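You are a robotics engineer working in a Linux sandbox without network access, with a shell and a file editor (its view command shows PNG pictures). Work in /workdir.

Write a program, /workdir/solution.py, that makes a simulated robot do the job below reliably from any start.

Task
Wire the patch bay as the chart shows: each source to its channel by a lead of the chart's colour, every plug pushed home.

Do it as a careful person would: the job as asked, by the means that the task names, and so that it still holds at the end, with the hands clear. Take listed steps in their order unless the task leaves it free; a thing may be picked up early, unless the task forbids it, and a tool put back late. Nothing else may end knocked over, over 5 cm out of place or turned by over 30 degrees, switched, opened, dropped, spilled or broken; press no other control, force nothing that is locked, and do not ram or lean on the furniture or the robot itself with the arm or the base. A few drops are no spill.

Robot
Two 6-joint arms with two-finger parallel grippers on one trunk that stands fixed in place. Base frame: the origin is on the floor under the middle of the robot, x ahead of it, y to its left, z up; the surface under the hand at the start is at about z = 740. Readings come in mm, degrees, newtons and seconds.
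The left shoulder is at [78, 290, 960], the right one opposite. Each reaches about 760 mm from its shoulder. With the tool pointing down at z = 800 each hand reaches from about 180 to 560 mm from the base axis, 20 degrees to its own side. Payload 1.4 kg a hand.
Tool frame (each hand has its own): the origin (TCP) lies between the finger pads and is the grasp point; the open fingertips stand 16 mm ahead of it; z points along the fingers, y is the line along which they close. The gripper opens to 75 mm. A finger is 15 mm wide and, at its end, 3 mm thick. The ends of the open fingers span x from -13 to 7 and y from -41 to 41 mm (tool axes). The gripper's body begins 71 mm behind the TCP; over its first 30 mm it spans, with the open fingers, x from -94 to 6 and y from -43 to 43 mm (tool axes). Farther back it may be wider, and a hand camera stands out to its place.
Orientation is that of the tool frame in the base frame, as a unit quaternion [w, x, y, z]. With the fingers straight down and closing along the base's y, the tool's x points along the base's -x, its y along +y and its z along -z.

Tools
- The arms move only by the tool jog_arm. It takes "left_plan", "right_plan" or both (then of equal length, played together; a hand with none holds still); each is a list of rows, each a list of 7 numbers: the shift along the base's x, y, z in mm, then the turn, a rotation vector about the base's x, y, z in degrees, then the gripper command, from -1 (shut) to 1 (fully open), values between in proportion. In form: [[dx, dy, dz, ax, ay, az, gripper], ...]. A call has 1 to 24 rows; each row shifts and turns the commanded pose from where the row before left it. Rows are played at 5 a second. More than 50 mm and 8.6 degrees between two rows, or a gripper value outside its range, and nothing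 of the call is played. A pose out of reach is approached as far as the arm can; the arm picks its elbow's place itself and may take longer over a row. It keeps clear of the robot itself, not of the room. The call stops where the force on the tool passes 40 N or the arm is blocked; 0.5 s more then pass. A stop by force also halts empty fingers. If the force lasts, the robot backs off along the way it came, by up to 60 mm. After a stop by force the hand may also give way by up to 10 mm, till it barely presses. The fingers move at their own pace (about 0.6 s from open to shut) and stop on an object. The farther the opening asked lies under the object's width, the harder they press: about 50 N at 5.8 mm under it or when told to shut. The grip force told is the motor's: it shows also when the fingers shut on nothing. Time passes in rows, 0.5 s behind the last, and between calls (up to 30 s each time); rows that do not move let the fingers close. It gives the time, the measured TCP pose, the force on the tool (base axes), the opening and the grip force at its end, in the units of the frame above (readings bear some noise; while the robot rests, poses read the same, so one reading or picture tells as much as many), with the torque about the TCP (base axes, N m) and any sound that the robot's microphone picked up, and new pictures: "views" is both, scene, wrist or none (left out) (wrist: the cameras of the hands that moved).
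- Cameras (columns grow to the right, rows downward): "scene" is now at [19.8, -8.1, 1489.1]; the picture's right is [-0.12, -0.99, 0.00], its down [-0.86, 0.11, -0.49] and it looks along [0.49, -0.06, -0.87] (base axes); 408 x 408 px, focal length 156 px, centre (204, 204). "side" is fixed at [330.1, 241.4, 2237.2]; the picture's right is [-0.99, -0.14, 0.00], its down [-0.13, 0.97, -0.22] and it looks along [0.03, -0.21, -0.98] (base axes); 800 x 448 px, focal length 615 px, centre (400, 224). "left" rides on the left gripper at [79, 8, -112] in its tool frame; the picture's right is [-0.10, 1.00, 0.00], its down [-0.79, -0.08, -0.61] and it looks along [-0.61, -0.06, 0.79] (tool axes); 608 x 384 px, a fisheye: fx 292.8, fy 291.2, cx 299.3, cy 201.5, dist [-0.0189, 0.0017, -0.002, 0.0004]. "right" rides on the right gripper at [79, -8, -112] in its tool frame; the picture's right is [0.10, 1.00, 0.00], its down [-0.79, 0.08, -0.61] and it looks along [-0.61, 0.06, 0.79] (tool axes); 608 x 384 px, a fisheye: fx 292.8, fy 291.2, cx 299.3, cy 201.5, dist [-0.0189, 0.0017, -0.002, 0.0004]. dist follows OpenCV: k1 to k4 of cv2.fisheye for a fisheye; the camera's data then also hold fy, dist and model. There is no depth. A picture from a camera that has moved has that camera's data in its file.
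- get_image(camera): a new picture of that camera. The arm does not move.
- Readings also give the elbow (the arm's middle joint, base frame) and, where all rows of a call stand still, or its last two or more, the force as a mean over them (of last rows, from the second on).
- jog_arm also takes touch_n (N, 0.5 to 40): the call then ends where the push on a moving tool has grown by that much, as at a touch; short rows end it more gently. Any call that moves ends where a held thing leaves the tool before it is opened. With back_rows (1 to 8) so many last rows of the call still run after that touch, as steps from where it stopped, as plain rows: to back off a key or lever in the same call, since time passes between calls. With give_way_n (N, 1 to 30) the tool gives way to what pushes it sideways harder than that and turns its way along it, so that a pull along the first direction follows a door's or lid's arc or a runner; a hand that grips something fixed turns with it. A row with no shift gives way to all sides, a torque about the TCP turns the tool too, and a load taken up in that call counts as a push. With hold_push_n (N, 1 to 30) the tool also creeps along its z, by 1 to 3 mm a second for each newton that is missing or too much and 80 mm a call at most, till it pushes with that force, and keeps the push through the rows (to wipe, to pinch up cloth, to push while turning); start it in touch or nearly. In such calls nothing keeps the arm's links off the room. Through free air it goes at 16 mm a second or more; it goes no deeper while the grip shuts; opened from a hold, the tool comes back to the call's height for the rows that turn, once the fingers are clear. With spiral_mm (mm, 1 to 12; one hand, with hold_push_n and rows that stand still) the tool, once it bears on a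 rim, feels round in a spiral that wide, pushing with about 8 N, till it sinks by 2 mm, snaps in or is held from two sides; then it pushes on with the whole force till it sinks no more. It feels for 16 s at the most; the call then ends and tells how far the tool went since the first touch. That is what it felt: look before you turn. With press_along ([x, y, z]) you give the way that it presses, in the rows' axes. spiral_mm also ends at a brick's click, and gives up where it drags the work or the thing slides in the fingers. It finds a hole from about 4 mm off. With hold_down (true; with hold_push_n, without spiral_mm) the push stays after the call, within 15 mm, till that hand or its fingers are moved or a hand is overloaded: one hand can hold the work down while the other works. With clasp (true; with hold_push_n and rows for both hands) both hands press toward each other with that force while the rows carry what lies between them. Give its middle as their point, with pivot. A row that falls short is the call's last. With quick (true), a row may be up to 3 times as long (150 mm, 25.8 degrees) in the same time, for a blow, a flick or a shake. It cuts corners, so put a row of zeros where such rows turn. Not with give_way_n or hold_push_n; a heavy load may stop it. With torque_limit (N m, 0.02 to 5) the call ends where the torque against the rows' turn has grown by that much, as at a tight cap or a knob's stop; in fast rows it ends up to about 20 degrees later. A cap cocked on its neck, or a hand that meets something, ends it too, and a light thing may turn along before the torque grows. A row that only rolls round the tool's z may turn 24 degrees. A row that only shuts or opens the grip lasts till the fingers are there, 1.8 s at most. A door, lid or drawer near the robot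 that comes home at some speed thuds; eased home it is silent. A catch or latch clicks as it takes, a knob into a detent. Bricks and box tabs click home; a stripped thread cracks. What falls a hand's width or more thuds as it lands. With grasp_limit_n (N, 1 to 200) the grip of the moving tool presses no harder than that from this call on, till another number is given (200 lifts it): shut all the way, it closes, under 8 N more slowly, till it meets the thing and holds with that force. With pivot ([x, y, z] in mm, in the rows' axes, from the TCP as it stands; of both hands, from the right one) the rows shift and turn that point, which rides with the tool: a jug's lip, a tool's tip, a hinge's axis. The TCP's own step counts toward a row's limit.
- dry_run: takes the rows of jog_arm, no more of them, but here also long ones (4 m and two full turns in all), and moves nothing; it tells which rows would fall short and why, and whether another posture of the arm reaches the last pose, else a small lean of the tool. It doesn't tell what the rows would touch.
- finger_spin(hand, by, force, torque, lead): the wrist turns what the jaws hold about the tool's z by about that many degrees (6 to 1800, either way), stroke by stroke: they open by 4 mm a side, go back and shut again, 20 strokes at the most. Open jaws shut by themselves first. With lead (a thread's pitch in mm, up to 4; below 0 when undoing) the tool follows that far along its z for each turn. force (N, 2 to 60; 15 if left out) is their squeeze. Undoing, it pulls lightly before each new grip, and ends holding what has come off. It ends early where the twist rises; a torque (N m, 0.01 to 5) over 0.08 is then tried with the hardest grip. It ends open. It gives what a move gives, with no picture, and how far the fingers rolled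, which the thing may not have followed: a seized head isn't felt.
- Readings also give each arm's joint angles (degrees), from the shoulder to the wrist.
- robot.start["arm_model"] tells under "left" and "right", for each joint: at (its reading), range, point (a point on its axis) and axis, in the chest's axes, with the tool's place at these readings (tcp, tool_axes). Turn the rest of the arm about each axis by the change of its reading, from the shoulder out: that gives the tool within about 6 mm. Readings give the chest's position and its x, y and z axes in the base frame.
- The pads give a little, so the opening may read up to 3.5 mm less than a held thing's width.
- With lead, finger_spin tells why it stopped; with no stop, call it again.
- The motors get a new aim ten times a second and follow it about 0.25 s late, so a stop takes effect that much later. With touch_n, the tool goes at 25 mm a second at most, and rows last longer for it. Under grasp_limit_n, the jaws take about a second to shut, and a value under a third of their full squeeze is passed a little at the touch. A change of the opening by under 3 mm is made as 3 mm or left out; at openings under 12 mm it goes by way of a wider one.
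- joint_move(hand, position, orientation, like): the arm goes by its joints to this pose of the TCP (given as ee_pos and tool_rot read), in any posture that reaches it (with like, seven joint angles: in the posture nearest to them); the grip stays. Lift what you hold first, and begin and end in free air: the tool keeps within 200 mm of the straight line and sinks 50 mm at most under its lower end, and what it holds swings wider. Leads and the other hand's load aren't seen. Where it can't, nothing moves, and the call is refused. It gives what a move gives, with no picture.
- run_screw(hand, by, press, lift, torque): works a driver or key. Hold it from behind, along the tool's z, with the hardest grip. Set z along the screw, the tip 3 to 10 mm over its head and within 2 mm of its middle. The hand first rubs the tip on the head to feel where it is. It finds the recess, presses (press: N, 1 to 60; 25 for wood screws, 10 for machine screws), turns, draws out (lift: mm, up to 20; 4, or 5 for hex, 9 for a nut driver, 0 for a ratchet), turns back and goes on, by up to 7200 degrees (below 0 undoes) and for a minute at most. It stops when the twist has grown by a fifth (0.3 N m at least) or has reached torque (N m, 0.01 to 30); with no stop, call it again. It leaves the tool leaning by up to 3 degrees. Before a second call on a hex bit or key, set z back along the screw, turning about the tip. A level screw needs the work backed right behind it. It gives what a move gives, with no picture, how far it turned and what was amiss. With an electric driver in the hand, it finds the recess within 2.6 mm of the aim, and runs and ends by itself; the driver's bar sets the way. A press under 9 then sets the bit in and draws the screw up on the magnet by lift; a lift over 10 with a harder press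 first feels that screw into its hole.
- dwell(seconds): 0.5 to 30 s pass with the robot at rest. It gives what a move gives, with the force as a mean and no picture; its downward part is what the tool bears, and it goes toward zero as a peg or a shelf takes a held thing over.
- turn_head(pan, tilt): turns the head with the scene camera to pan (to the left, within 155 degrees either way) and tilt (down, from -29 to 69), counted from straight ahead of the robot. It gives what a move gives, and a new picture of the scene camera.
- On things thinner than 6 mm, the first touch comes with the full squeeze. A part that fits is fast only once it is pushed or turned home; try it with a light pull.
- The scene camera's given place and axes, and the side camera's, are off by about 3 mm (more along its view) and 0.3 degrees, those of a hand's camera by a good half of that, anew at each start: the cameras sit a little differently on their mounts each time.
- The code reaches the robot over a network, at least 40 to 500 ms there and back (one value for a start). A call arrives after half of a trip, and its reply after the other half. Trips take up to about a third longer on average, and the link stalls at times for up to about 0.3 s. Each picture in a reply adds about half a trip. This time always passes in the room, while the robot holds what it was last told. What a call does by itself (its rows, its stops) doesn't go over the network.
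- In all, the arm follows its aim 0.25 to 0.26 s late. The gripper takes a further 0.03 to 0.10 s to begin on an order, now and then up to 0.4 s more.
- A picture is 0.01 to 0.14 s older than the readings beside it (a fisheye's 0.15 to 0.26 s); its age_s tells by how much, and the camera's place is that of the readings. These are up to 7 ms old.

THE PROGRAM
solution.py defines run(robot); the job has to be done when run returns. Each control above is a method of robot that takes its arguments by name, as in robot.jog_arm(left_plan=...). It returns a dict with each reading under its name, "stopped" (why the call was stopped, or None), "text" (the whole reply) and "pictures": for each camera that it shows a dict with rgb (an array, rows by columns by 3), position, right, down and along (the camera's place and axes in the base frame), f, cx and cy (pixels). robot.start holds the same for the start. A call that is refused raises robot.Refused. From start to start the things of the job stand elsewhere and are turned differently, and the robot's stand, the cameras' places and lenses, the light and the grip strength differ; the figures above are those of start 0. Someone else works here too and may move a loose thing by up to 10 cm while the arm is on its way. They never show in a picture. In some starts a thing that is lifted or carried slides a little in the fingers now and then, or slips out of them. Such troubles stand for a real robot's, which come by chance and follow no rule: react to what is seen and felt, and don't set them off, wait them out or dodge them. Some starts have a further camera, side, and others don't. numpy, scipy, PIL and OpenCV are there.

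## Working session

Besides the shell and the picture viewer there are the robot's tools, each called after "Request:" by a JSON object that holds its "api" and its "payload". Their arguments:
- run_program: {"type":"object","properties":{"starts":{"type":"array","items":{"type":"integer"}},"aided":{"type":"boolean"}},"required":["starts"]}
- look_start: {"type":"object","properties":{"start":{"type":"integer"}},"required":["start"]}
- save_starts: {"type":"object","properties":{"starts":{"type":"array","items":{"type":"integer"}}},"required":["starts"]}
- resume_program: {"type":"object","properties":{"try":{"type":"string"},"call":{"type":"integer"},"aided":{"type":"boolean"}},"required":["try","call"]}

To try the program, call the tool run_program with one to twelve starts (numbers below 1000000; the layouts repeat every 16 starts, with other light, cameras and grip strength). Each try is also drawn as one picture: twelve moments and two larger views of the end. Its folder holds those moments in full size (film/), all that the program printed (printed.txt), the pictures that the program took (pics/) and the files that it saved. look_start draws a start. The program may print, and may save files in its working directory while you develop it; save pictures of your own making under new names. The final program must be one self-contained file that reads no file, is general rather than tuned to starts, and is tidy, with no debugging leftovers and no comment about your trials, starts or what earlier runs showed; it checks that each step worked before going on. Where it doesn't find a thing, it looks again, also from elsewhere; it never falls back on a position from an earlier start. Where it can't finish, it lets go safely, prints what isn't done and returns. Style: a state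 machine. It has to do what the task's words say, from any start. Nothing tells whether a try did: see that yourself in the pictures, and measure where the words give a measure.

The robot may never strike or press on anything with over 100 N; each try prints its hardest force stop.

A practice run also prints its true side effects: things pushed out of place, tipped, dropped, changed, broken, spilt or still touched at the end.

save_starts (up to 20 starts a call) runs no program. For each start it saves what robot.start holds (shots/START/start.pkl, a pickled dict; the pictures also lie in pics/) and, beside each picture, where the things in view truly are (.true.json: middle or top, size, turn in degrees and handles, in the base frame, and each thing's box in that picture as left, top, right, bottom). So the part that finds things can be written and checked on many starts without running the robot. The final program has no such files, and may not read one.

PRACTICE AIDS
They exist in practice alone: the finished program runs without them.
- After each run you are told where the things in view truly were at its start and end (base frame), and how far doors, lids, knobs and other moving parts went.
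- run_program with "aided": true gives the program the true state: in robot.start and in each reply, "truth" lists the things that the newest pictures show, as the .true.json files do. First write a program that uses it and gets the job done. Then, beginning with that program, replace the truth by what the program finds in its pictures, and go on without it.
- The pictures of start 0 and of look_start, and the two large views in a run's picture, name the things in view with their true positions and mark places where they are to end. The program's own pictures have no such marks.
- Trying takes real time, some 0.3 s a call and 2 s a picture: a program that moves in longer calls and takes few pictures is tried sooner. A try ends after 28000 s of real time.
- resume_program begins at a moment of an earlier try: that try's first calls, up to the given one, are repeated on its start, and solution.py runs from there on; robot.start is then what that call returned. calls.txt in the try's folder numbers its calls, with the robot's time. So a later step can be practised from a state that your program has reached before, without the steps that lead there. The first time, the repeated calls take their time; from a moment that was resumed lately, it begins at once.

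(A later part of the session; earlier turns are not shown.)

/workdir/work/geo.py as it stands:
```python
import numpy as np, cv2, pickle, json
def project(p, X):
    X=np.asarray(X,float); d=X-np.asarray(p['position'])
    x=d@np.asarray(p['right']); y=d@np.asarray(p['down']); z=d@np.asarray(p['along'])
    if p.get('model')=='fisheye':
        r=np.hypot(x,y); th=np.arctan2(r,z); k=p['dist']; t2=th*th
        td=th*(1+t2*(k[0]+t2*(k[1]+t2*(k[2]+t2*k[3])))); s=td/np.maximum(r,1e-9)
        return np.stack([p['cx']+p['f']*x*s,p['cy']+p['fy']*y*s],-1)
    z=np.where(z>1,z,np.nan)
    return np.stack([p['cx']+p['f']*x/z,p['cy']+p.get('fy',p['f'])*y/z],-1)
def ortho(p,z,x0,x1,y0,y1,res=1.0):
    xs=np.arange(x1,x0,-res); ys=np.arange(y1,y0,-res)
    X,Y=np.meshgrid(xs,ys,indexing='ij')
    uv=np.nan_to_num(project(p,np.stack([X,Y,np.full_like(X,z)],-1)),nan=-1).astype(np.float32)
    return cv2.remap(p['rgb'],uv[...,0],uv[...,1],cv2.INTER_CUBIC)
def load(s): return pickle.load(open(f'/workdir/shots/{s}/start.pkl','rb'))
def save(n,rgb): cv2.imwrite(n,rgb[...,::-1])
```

```bash
cd /workdir; cat > work/explib.py <<'E'
import numpy as np, cv2, pickle, time
from scipy.spatial.transform import Rotation as Rot
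np.set_printoptions(precision=1,suppress=True,linewidth=200)
def rotv(v): return Rot.from_rotvec(v).as_matrix()
def rx(d): return rotv([np.radians(d),0,0])
def ry(d): return rotv([0,np.radians(d),0])
def rz(d): return rotv([0,0,np.radians(d)])
DOWN=np.diag([-1.,1,-1])
def attitude(yaw,tilt,roll=0): return rz(yaw)@rx(roll)@ry(-tilt)@DOWN
def qmat(q): return Rot.from_quat([q[1],q[2],q[3],q[0]]).as_matrix()
def rvec(R): return np.degrees(Rot.from_matrix(R).as_rotvec())
LOG=[]
class Arm:
    def __init__(s,robot,hand):
        s.r=robot; s.h=hand; s.last=robot.start
        s.p=np.array(robot.start[hand+'_ee_pos'],float); s.R=qmat(robot.start[hand+'_tool_rot']); s.g=robot.start[hand+'_grip_width']/37.5-1
        s.g=min(1,s.g)
    def rows(s,rows,tag='',**kw):
        t=time.time()
        o=s.r.jog_arm(**{s.h+'_plan':[[float(x) for x in r] for r in rows]},**kw); s.last=o
        for r in rows: s.p=s.p+np.array(r[:3]); s.R=rotv(np.radians(r[3:6]))@s.R; s.g=r[6]
        s.note(o,tag,time.time()-t); return o
    def note(s,o,tag,dt=0):
        s.mp=np.array(o[s.h+'_ee_pos']); s.mR=qmat(o[s.h+'_tool_rot'])
        print(len(LOG),s.h,tag,'t',o['t'],'cmd',s.p,'err',s.mp-s.p,rvec(s.mR@s.R.T),'F',o[s.h+'_wrist_force'],'w',o[s.h+'_grip_width'],o[s.h+'_grip_force'],o['stopped'],'%.1fs'%dt)
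        LOG.append(dict(o,hand=s.h,tag=tag,cp=s.p.copy(),cR=s.R.copy()))
    def go(s,p=None,R=None,g=None,step=40,ang=7,hold=0,tag='',**kw):
        p=s.p if p is None else np.array(p,float); R=s.R if R is None else R; g=s.g if g is None else g
        d=p-s.p; w=rvec(R@s.R.T); n=max(1,int(np.ceil(max(np.linalg.norm(d)/step,np.linalg.norm(w)/ang))))
        rows=[[*(d/n),*(w/n),g]]*n+[[0]*6+[g]]*hold
        while len(rows)>24:
            s.rows(rows[:20],tag,**{k:v for k,v in kw.items() if k!='views'}); rows=rows[20:]
        return s.rows(rows,tag,**kw)
    def pic(s,tag=''):
        o=s.r.get_image(camera=s.h); LOG.append(dict(o,hand=s.h,tag=tag,cp=s.p.copy(),cR=s.R.copy())); print(len(LOG)-1,'pic',s.h,tag); return o['pictures'][s.h]
def dump(): pickle.dump(LOG,open('log.pkl','wb'))
E
cat > work/e1.py <<'E'
def run(robot):
    L=Arm(robot,'left'); R=Arm(robot,'right')
    o=L.go([300,300,980],attitude(0,30),hold=2,views='wrist'); print(o['text']); print(o.keys())
    R.go([330,-100,1000],attitude(0,45),hold=2,views='wrist')
    R.go([330,-100,900],attitude(0,45),hold=2,views='wrist')
    R.go([330,-100,900],attitude(0,45),g=-1,hold=4,views='wrist')
    R.go([330,-100,900],attitude(0,30),g=-0.62,hold=4,views='wrist')
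    R.go([350,-100,820],attitude(0,30),hold=2,views='wrist')
    R.go([420,-100,800],attitude(0,30),hold=2,views='wrist')
    R.go([420,-100,800],attitude(0,30),g=1,hold=4,views='wrist')
    L.go([380,150,860],attitude(-90,30),hold=2,views='wrist')
    L.go([400,60,860],attitude(-90,45),hold=2,views='both')
    R.go([420,-100,800],attitude(0,30),g=-0.62,hold=4)
    L.pic()
    R.go([380,-100,850],attitude(0,0),hold=2,views='wrist')
    L.pic()
    R.go([380,-100,850],attitude(90,0),hold=2,views='wrist')
    L.pic()
    print(robot.dry_run(right_plan=[[300,-250,-90,0,0,0,1]])['text'])
    dump()
E
cat work/explib.py work/e1.py > solution.py
```

```text
(no output)
```

Request:
{"api": "run_program", "payload": {"starts": [0]}}

```text
start 0: the program ran to its end; ended at 31 s after 17 calls; force stops 0; side effects: none; picture: runs/002_start0/film.png
truly, at the start (base frame, mm): red patch lead middle [504.0, 341.0, 743.0]; red patch plug middle [540.0, 241.0, 747.0], turned 129.0 degrees; red patch plug middle [501.0, 234.0, 747.0], turned 145.0 degrees; red patch lead middle [337.0, -376.0, 743.0]; red patch plug middle [333.0, -269.0, 747.0], turned 132.0 degrees; red patch plug middle [294.0, -278.0, 747.0], turned 159.0 degrees; red patch lead middle [636.0, -510.0, 743.0]; red patch plug middle [659.0, -406.0, 747.0], turned 117.0 degrees; red patch plug middle [620.0, -404.0, 747.0], turned 144.0 degrees; blue patch lead middle [337.0, 304.0, 743.0]; blue patch plug middle [335.0, 197.0, 747.0], turned 0.0 degrees; blue patch plug middle [296.0, 205.0, 747.0], turned 110.0 degrees; blue patch lead middle [541.0, -471.0, 743.0]; blue patch plug middle [562.0, -367.0, 747.0], turned 15.0 degrees; blue patch plug middle [522.0, -366.0, 747.0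], turned 108.0 degrees; blue patch lead middle [392.0, -82.0, 743.0]
truly, at the end (base frame, mm): red patch lead middle [504.0, 341.0, 743.0]; red patch plug middle [540.0, 241.0, 747.0], turned 129.0 degrees; red patch plug middle [501.0, 234.0, 747.0], turned 145.0 degrees; red patch lead middle [337.0, -376.0, 743.0]; red patch plug middle [333.0, -269.0, 747.0], turned 132.0 degrees; red patch plug middle [294.0, -278.0, 747.0], turned 159.0 degrees; red patch lead middle [636.0, -510.0, 743.0]; red patch plug middle [659.0, -406.0, 747.0], turned 117.0 degrees; red patch plug middle [620.0, -404.0, 747.0], turned 144.0 degrees; blue patch lead middle [337.0, 304.0, 743.0]; blue patch plug middle [335.0, 197.0, 747.0], turned 0.0 degrees; blue patch plug middle [296.0, 205.0, 747.0], turned 110.0 degrees; blue patch lead middle [541.0, -471.0, 743.0]; blue patch plug middle [562.0, -367.0, 747.0], turned 15.0 degrees; blue patch plug middle [522.0, -366.0, 747.0], turned 108.0 degrees; blue patch lead middle [392.0, -82.0, 743.0]
rip_width: 75.1
right_grip_force: 0.1
right_joint angles: [30.1, 13.9, 0.0, 84.6, 81.5, 89.3, 29.4]
right_elbow: [132.0, -258.1, 1216.0]
left joints allow a turn about the tool's z of: [130.0, -130.0]
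chest position: [0.1, -0.1, 959.8]
chest axes: [[1.0, 0.0, 0.0], [0.0, 1.0, 0.0], [0.0, 0.0, 1.0]]
head pan, tilt: [-7.1, 60.4]
dict_keys(['stopped', 'text', 't', 'left_ee_pos', 'left_tool_rot', 'left_wrist_force', 'left_mean force', 'left_torque', 'left_grip_width', 'left_grip_force', 'left_joint angles', 'left_elbow', 'right_ee_pos', 'right_tool_rot', 'right_wrist_force', 'right_mean force', 'right_torque', 'right_grip_width', 'right_grip_force', 'right_joint angles', 'right_elbow', "left joints allow a turn about the tool's z of", 'chest position', 'chest axes', 'head pan, tilt', 'pictures'])
1 right  t 4.6 cmd [ 330. -100. 1000.] err [-0.5 -0.1 -2.5] [-0.4  1.3  0.3] F [3.4, 1.5, 2.7] w 75.1 0.0 None 2.7s
2 right  t 6.4 cmd [ 330. -100.  900.] err [-1.2  0.1  3.4] [0.3 0.4 0.4] F [1.5, -1.0, 1.9] w 75.1 0.0 None 2.0s
3 right  t 8.6 cmd [ 330. -100.  900.] err [-0.7 -0.3  3.8] [0.2 0.2 0.1] F [-0.1, -1.1, 1.3] w 0.0 33.4 None 2.1s
4 right  t 10.8 cmd [ 330. -100.  900.] err [-2.4 -1.   1.5] [-0.3 -0.9  0.4] F [-2.2, -1.4, -0.8] w 14.0 0.1 None 2.2s
5 right  t 12.5 cmd [ 350. -100.  820.] err [0.2 2.1 6.2] [ 0.1 -0.7 -0.4] F [-0.9, 1.0, 1.7] w 14.0 0.0 None 1.9s
6 right  t 14.1 cmd [ 420. -100.  800.] err [-1.8 -2.3  4.2] [ 0.  -0.5 -0.6] F [-3.7, -1.4, 0.6] w 14.0 0.0 None 1.8s
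7 right  t 16.3 cmd [ 420. -100.  800.] err [-1.8 -2.3  3.3] [-0.1 -0.4 -0.5] F [-3.7, -3.9, 1.6] w 75.1 0.1 None 2.3s
8 left  t 20.0 cmd [380. 150. 860.] err [0.2 4.9 0.4] [ 0.8 -0.2  1.3] F [-3.7, 1.3, -0.5] w 75.1 0.2 None 3.4s
9 left  t 21.8 cmd [400.  60. 860.] err [0.3 4.9 1.8] [ 0.9 -0.6  0.1] F [-4.9, 0.9, -0.4] w 75.1 0.0 None 2.1s
10 right  t 24.3 cmd [ 420. -100.  800.] err [-1.3 -1.9  3.2] [-0.1 -0.4 -0.5] F [-4.5, -2.8, 0.9] w 14.0 0.0 None 1.5s
11 pic left 
12 right  t 26.6 cmd [ 380. -100.  850.] err [-0.6  0.1  4.5] [ 0.1 -1.4  0.1] F [-4.4, -2.2, -0.2] w 14.0 0.1 None 2.0s
13 pic left 
14 right  t 30.7 cmd [ 380. -100.  850.] err [ 0.  -3.9 -6.5] [-1.1  0.8 -1. ] F [4.0, 2.8, -0.8] w 14.0 0.1 None 3.0s
15 pic left 
right hand would fall short: row 1 (row 1: the arm can't take that pose from this posture; short by 123.0 mm and 0.0 degrees; no clear posture reaches the last pose from here; it does with the tool turned by [0.0, -30.0, 0.0] degrees about the base axes)
```

```bash
cd /workdir; ls runs/002_start0 runs/002_start0/pics; head -30 runs/002_start0/printed.txt; cat runs/002_start0/calls.txt | cut -c1-200 | head; cat > work/mont.py <<'E'
import sys,cv2,numpy as np
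def mont(files,cols,scale,out,rot=True):
    ims=[]
    for f in files:
        im=cv2.imread(f)
        if rot and ('left' in f.split('/')[-1] or 'right' in f.split('/')[-1]): im=cv2.rotate(im,cv2.ROTATE_180)
        im=cv2.resize(im,None,fx=scale,fy=scale,interpolation=cv2.INTER_CUBIC)
        cv2.putText(im,f.split('/')[-1][:-4],(5,20),0,0.6,(0,255,255),2); ims.append(im)
    h=max(i.shape[0] for i in ims); w=max(i.shape[1] for i in ims)
    ims=[cv2.copyMakeBorder(i,0,h-i.shape[0],0,w-i.shape[1],0) for i in ims]
    while len(ims)%cols: ims.append(np.zeros_like(ims[0]))
    cv2.imwrite(out,np.vstack([np.hstack(ims[i:i+cols]) for i in range(0,len(ims),cols)]))
if __name__=='__main__': mont(sys.argv[3:],int(sys.argv[1]),float(sys.argv[2]),'/workdir/work/m.png')
E
python3 work/mont.py 3 1 $(ls runs/002_start0/pics/*right.png | tail -n +2)
```

```text
runs/002_start0:
calls.txt
film
film.png
log.pkl
pics
printed.txt
solution.py

runs/002_start0/pics:
000_left.json
000_left.png
000_right.json
000_right.png
000_scene.json
000_scene.png
000_side.json
000_side.png
001_left.json
001_left.png
002_right.json
002_right.png
003_right.json
003_right.png
005_right.json
005_right.png
006_right.json
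006_right.png
007_right.json
007_right.png
009_right.json
009_right.png
010_right.json
010_right.png
011_left.json
011_left.png
013_left.json
013_left.png
013_scene.json
013_scene.png
015_left.json
015_left.png
016_right.json
016_right.png
017_left.json
017_left.png
019_right.json
019_right.png
020_left.json
020_left.png
0 left  t 2.0 cmd [300. 300. 980.] err [ 0.8 -0.5  1.5] [0.2 0.5 0.8] F [2.6, -1.3, 2.7] w 75.1 0.0 None 2.4s
t: 2.0
left_ee_pos: [300.8, 299.5, 981.5]
left_tool_rot: [0.255, -0.006, 0.967, 0.003]
left_wrist_force: [2.6, -1.3, 2.7]
left_mean force: [1.62, -0.84, 1.84]
left_torque: [0.01, 0.05, 0.06]
left_grip_width: 75.1
left_grip_force: 0.0
left_joint angles: [0.5, -24.9, 0.0, 125.8, 49.6, 90.7, 0.9]
left_elbow: [-31.2, 300.9, 1199.1]
right_ee_pos: [304.5, -131.5, 999.6]
right_tool_rot: [-0.004, -0.006, 1.0, 0.005]
right_wrist_force: [0.2, 0.2, -0.3]
right_mean force: [0.04, 0.16, -0.09]
right_torque: [0.0, -0.02, 0.02]
right_grip_width: 75.1
right_grip_force: 0.1
right_joint angles: [30.1, 13.9, 0.0, 84.6, 81.5, 89.3, 29.4]
right_elbow: [132.0, -258.1, 1216.0]
left joints allow a turn about the tool's z of: [130.0, -130.0]
chest position: [0.1, -0.1, 959.8]
chest axes: [[1.0, 0.0, 0.0], [0.0, 1.0, 0.0], [0.0, 0.0, 1.0]]
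head pan, tilt: [-7.1, 60.4]
dict_keys(['stopped', 'text', 't', 'left_ee_pos', 'left_tool_rot', 'left_wrist_force', 'left_mean force', 'left_torque', 'left_grip_width', 'left_grip_force', 'left_joint angles', 'left_elbow', 'right_ee_pos', 'right_tool_rot', 'right_wrist_force', 'right_mean force', 'right_torque', 'right_grip_width', 'right_grip_force', 'right_joint angles', 'right_elbow', "left joints allow a turn about the tool's z of", 'chest position', 'chest axes', 'head pan, tilt', 'pictures'])
1 right  t 4.6 cmd [ 330. -100. 1000.] err [-0.5 -0.1 -2.5] [-0.4  1.3  0.3] F [3.4, 1.5, 2.7] w 75.1 0.0 None 2.7s
2 right  t 6.4 cmd [ 330. -100.  900.] err [-1.2  0.1  3.4] [0.3 0.4 0.4] F [1.5, -1.0, 1.9] w 75.1 0.0 None 2.0s
3 right  t 8.6 cmd [ 330. -100.  900.] err [-0.7 -0.3  3.8] [0.2 0.2 0.1] F [-0.1, -1.1, 1.3] w 0.0 33.4 None 2.1s
4 right  t 10.8 cmd [ 330. -100.  900.] err [-2.4 -1.   1.5] [-0.3 -0.9  0.4] F [-2.2, -1.4, -0.8] w 14.0 0.1 None 2.2s
5 right  t 12.5 cmd [ 350. -100.  820.] err [0.2 2.1 6.2] [ 0.1 -0.7 -0.4] F [-0.9, 1.0, 1.7] w 14.0 0.0 None 1.9s
1 2.0 s jog_arm
2 4.6 s jog_arm
3 6.4 s jog_arm
4 8.6 s jog_arm
5 10.8 s jog_arm
6 12.5 s jog_arm
7 14.1 s jog_arm
8 16.3 s jog_arm
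9 20.0 s jog_arm
10 21.8 s jog_arm
```

View /workdir/work/m.png

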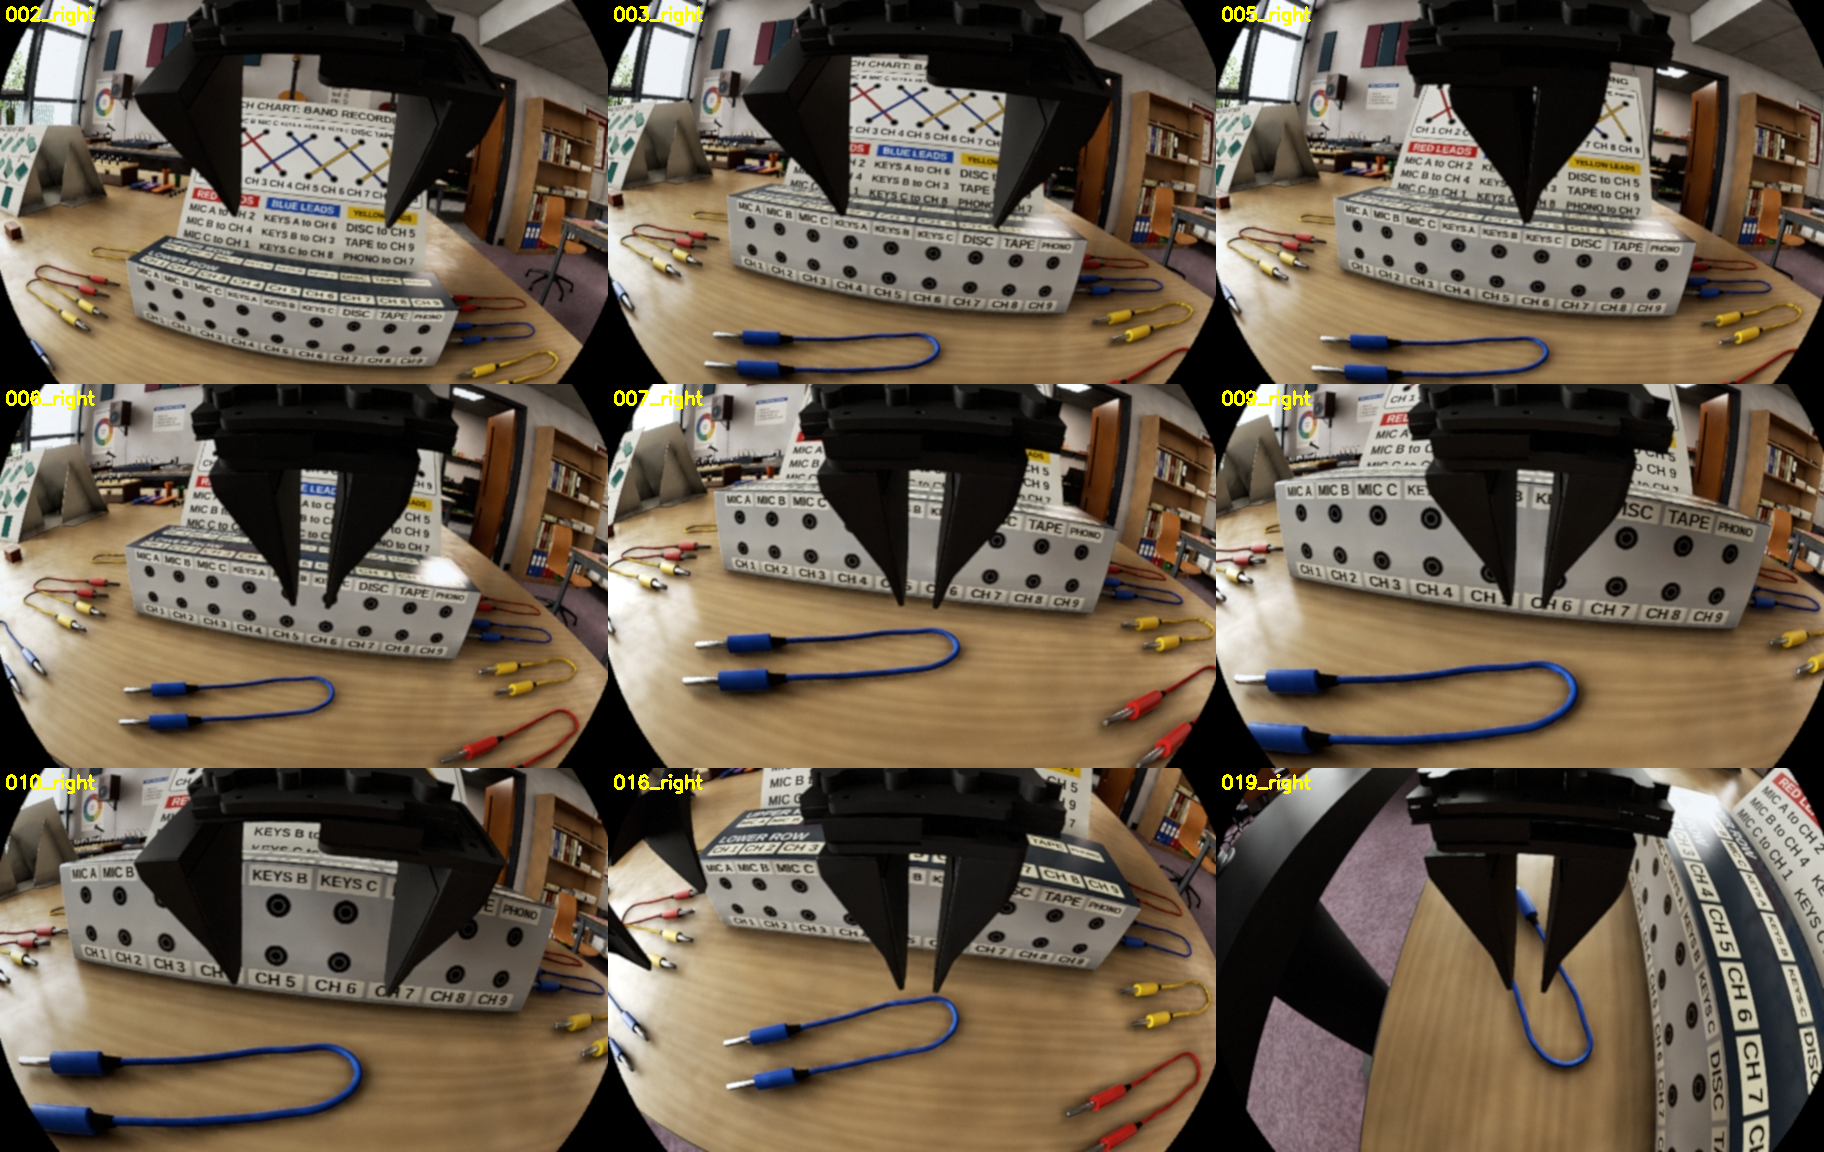

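```bash
cd /workdir; P=runs/002_start0/pics; python3 work/mont.py 2 1.4 $P/011_left.png $P/015_left.png $P/017_left.png $P/020_left.png
```

```text
(no output)
```

View /workdir/work/m.png

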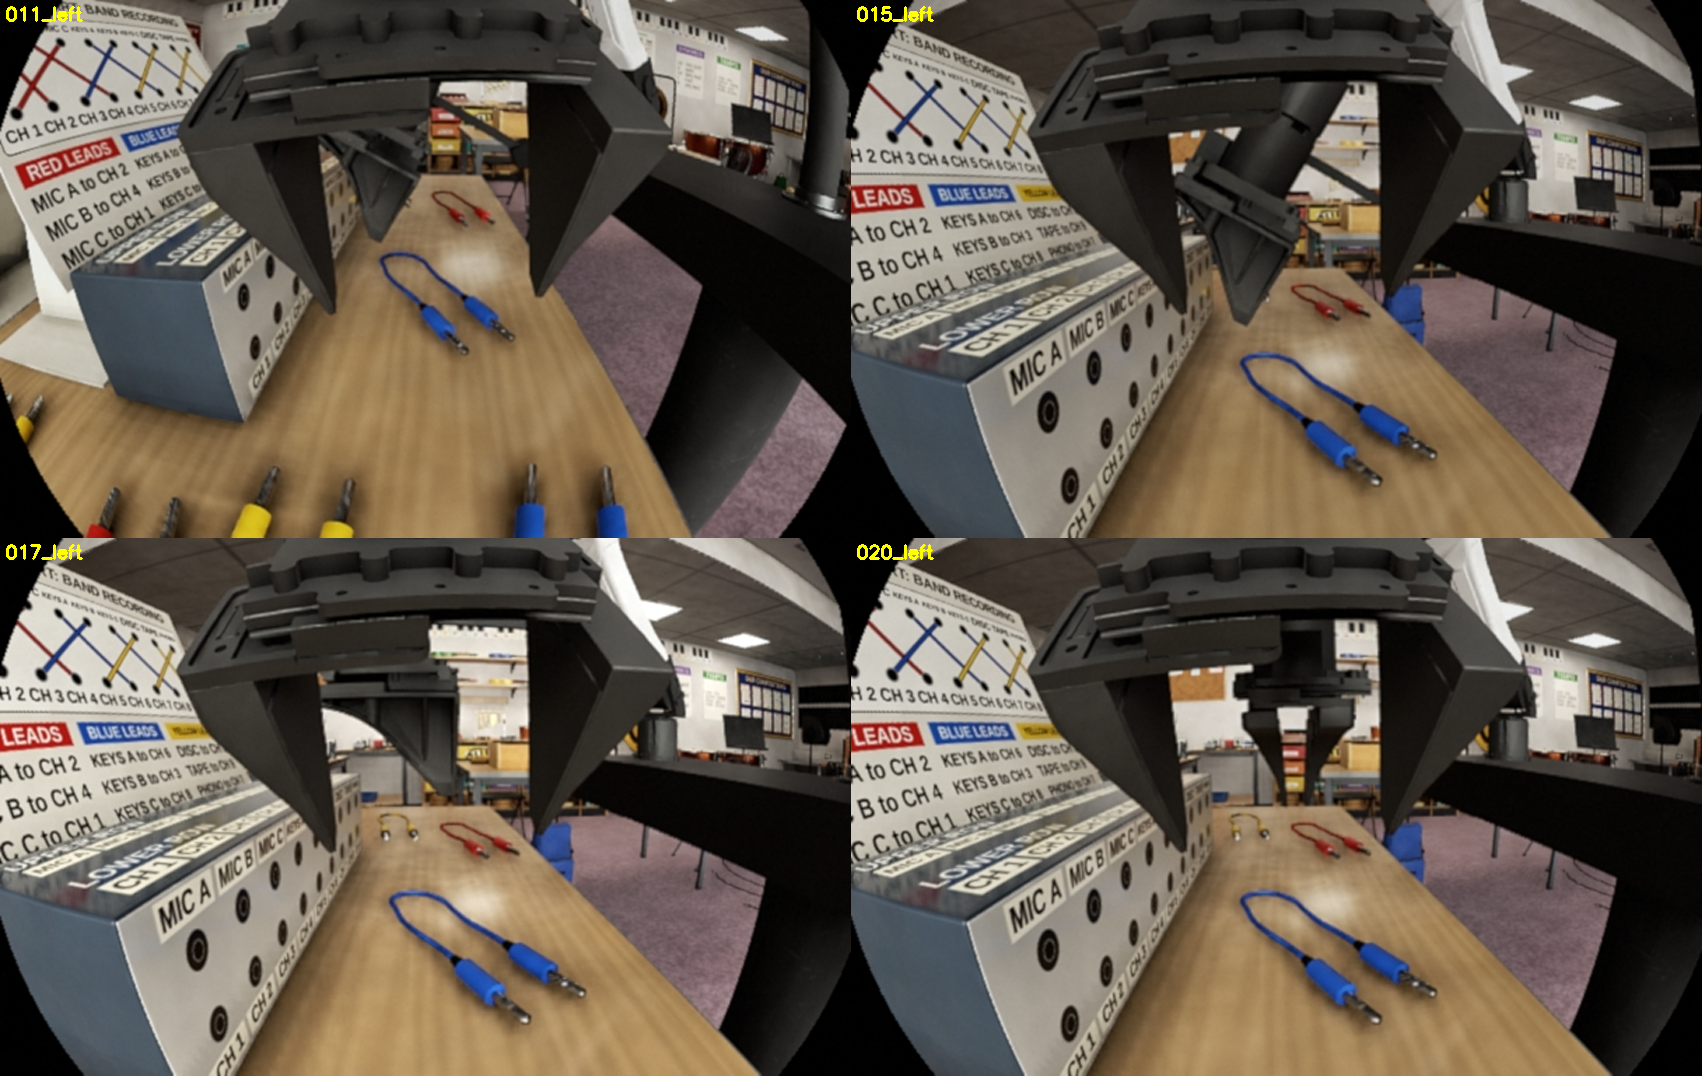

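View /workdir/runs/002_start0/film.png

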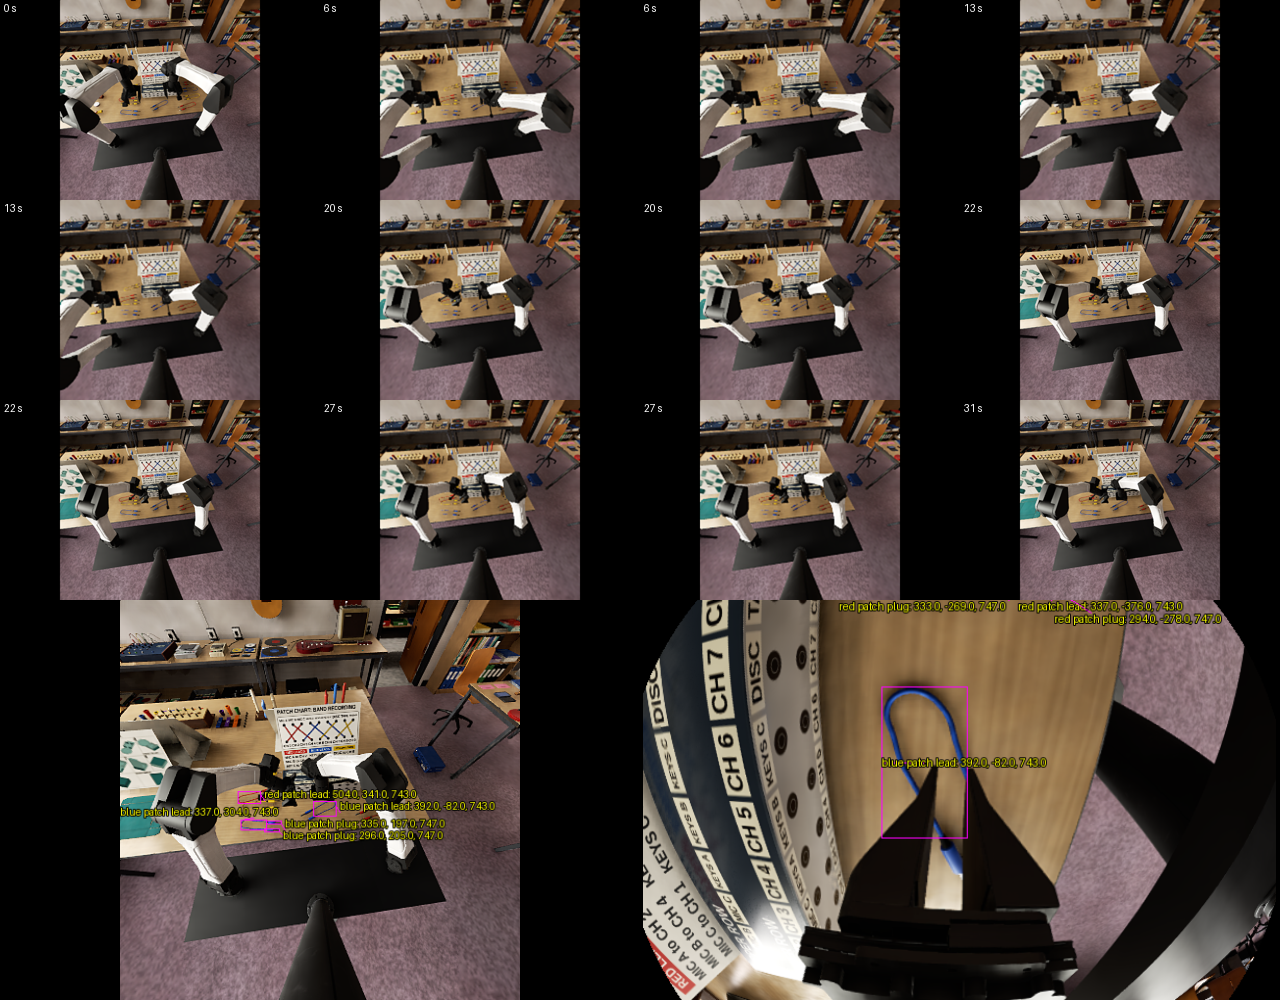

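```bash
cd /workdir; cat > work/t1.py <<'E'
import sys; sys.path.insert(0,'work')
from geo import *; from explib import *
L=pickle.load(open('runs/002_start0/log.pkl','rb'))
out=[]
for i in (11,13):
    o=L[i]; p=o['pictures']['left']; T=np.array(o['right_ee_pos']); R=qmat(o['right_tool_rot'])
    xs=np.arange(-120,110,0.25); zs=np.arange(-170,40,0.25)
    Z,X=np.meshgrid(zs,xs,indexing='ij')
    W=T+X[...,None]*R[:,0]+Z[...,None]*R[:,2]+10*R[:,1]
    uv=project(p,W).astype(np.float32); im=cv2.remap(p['rgb'],uv[...,0],uv[...,1],cv2.INTER_CUBIC)
    im=(255*(im/255.)**0.6).astype(np.uint8)
    for x in range(-120,110,20): cv2.line(im,((x+120)*4,0),((x+120)*4,2000),(0,255,0) if x else (255,0,0),1); cv2.putText(im,str(x),((x+120)*4,15),0,.5,(255,255,0))
    for z in range(-160,40,20): cv2.line(im,(0,(z+170)*4),(2000,(z+170)*4),(0,255,0) if z else (255,0,0),1); cv2.putText(im,str(z),(0,(z+170)*4),0,.5,(255,255,0))
    out.append(im)
save('work/m.png',np.hstack(out))
p=L[7]['pictures']['right']
save('work/a.png',cv2.resize(p['rgb'][::-1,::-1][60:260],None,fx=3,fy=3,interpolation=cv2.INTER_CUBIC))
E
python3 work/t1.py
```

```text
Traceback (most recent call last):
  File "/workdir/work/t1.py", line 6, in <module>
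    o=L[i]; p=o['pictures']['left']; T=np.array(o['right_ee_pos']); R=qmat(o['right_tool_rot'])
                                                ~^^^^^^^^^^^^^^^^
KeyError: 'right_ee_pos'
```

View /workdir/work/m.png

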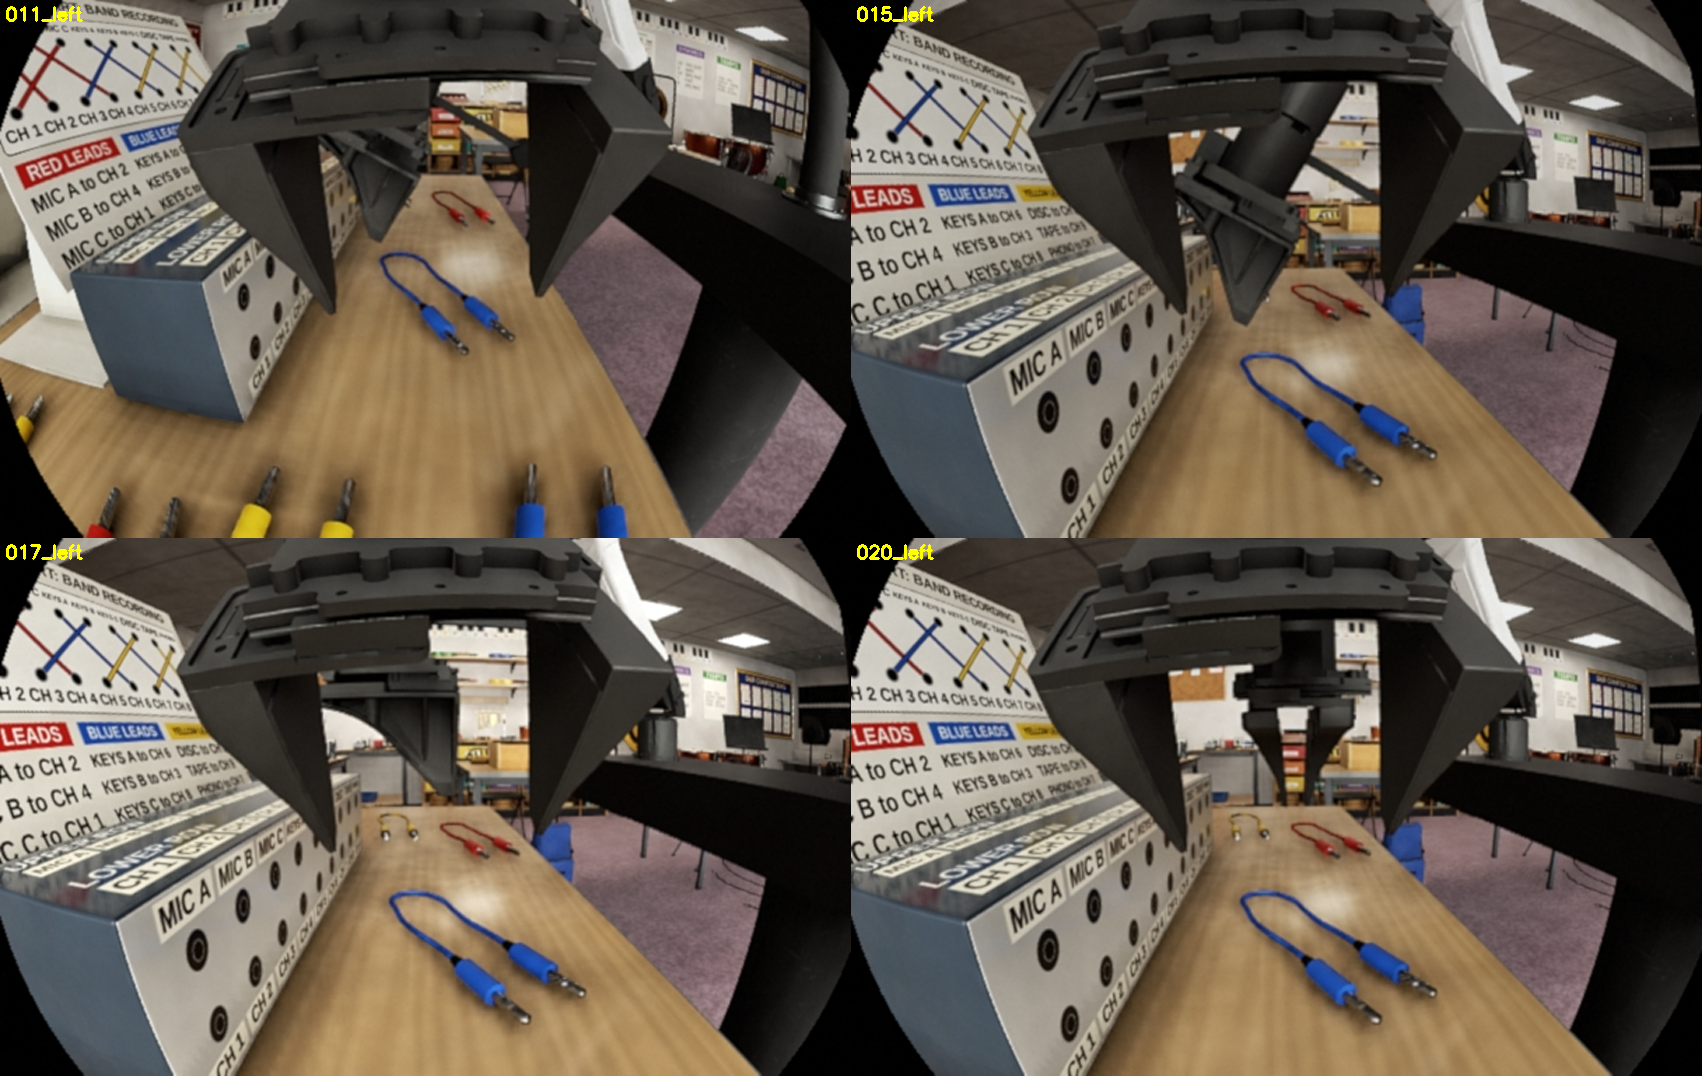

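View /workdir/work/a.png

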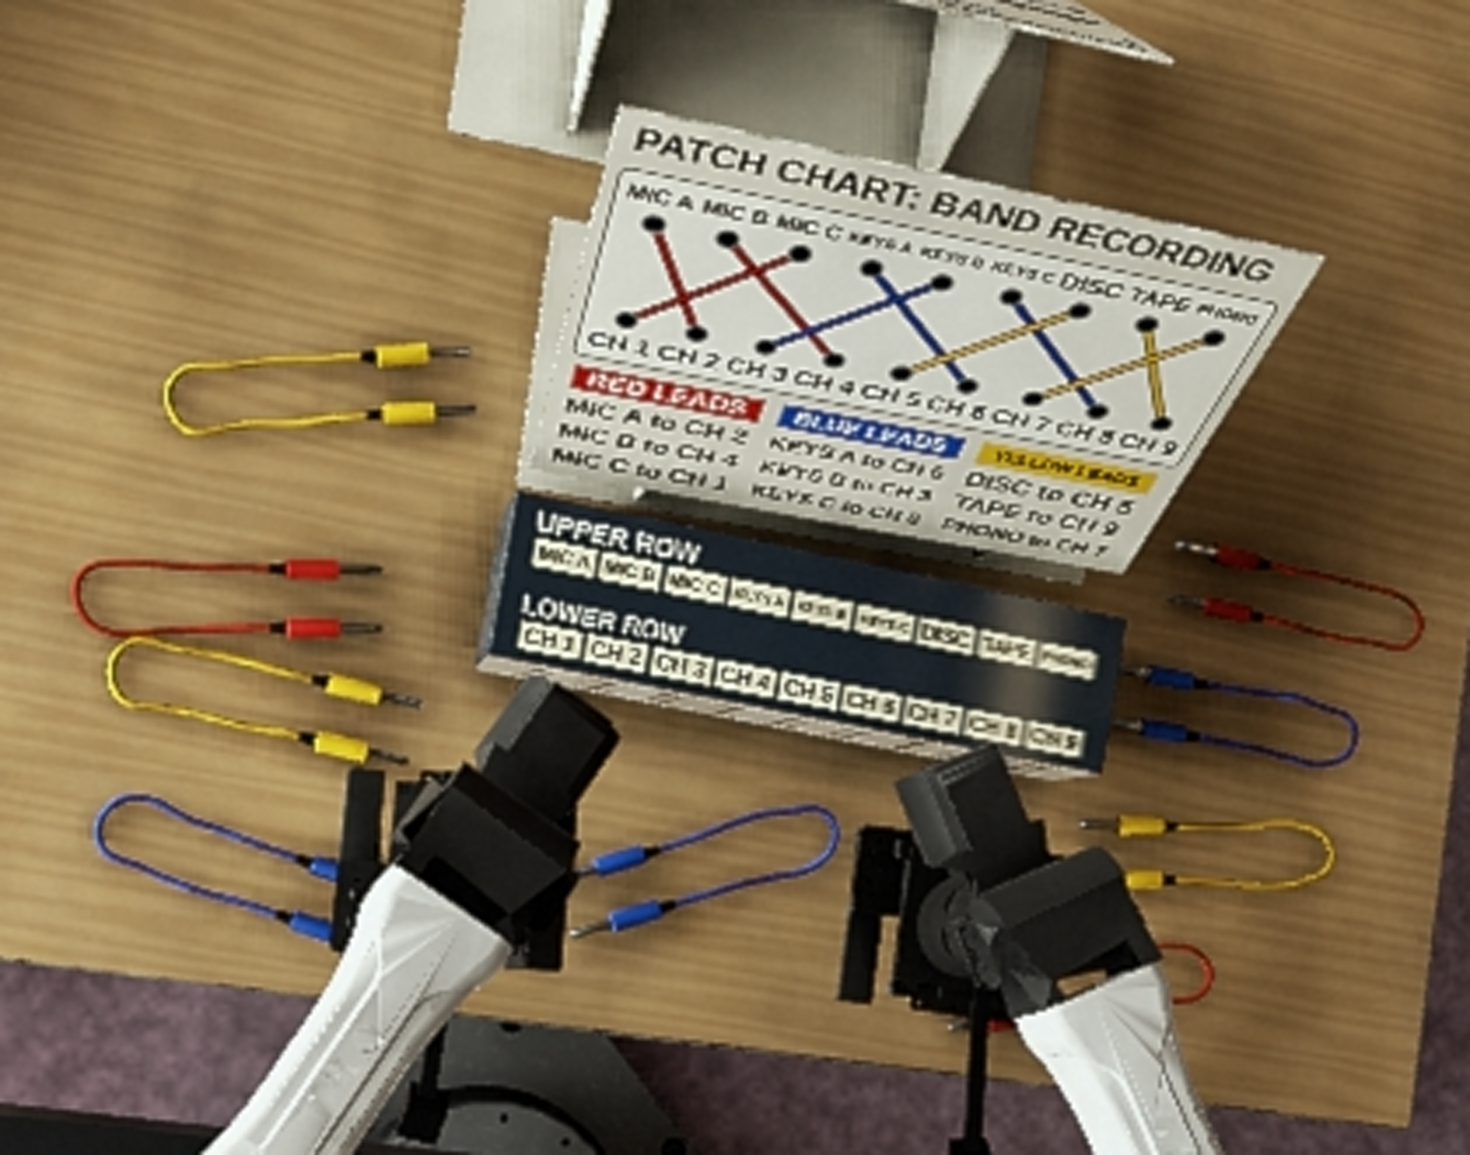

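```bash
cd /workdir; sed -i "s/T=np.array(o\['right_ee_pos'\]); R=qmat(o\['right_tool_rot'\])/o=L[i-1]; T=np.array(o['right_ee_pos']); R=qmat(o['right_tool_rot'])/" work/t1.py; cat >> work/t1.py <<'E'
a=cv2.imread('work/a.png'); m=cv2.imread('work/m.png'); m=cv2.resize(m,(1400,int(m.shape[0]*1400/m.shape[1]))); a=cv2.resize(a,(1400,int(a.shape[0]*1400/a.shape[1])))
cv2.imwrite('work/m.png',np.vstack([m,a]))
E
python3 work/t1.py
```

```text
(no output)
```

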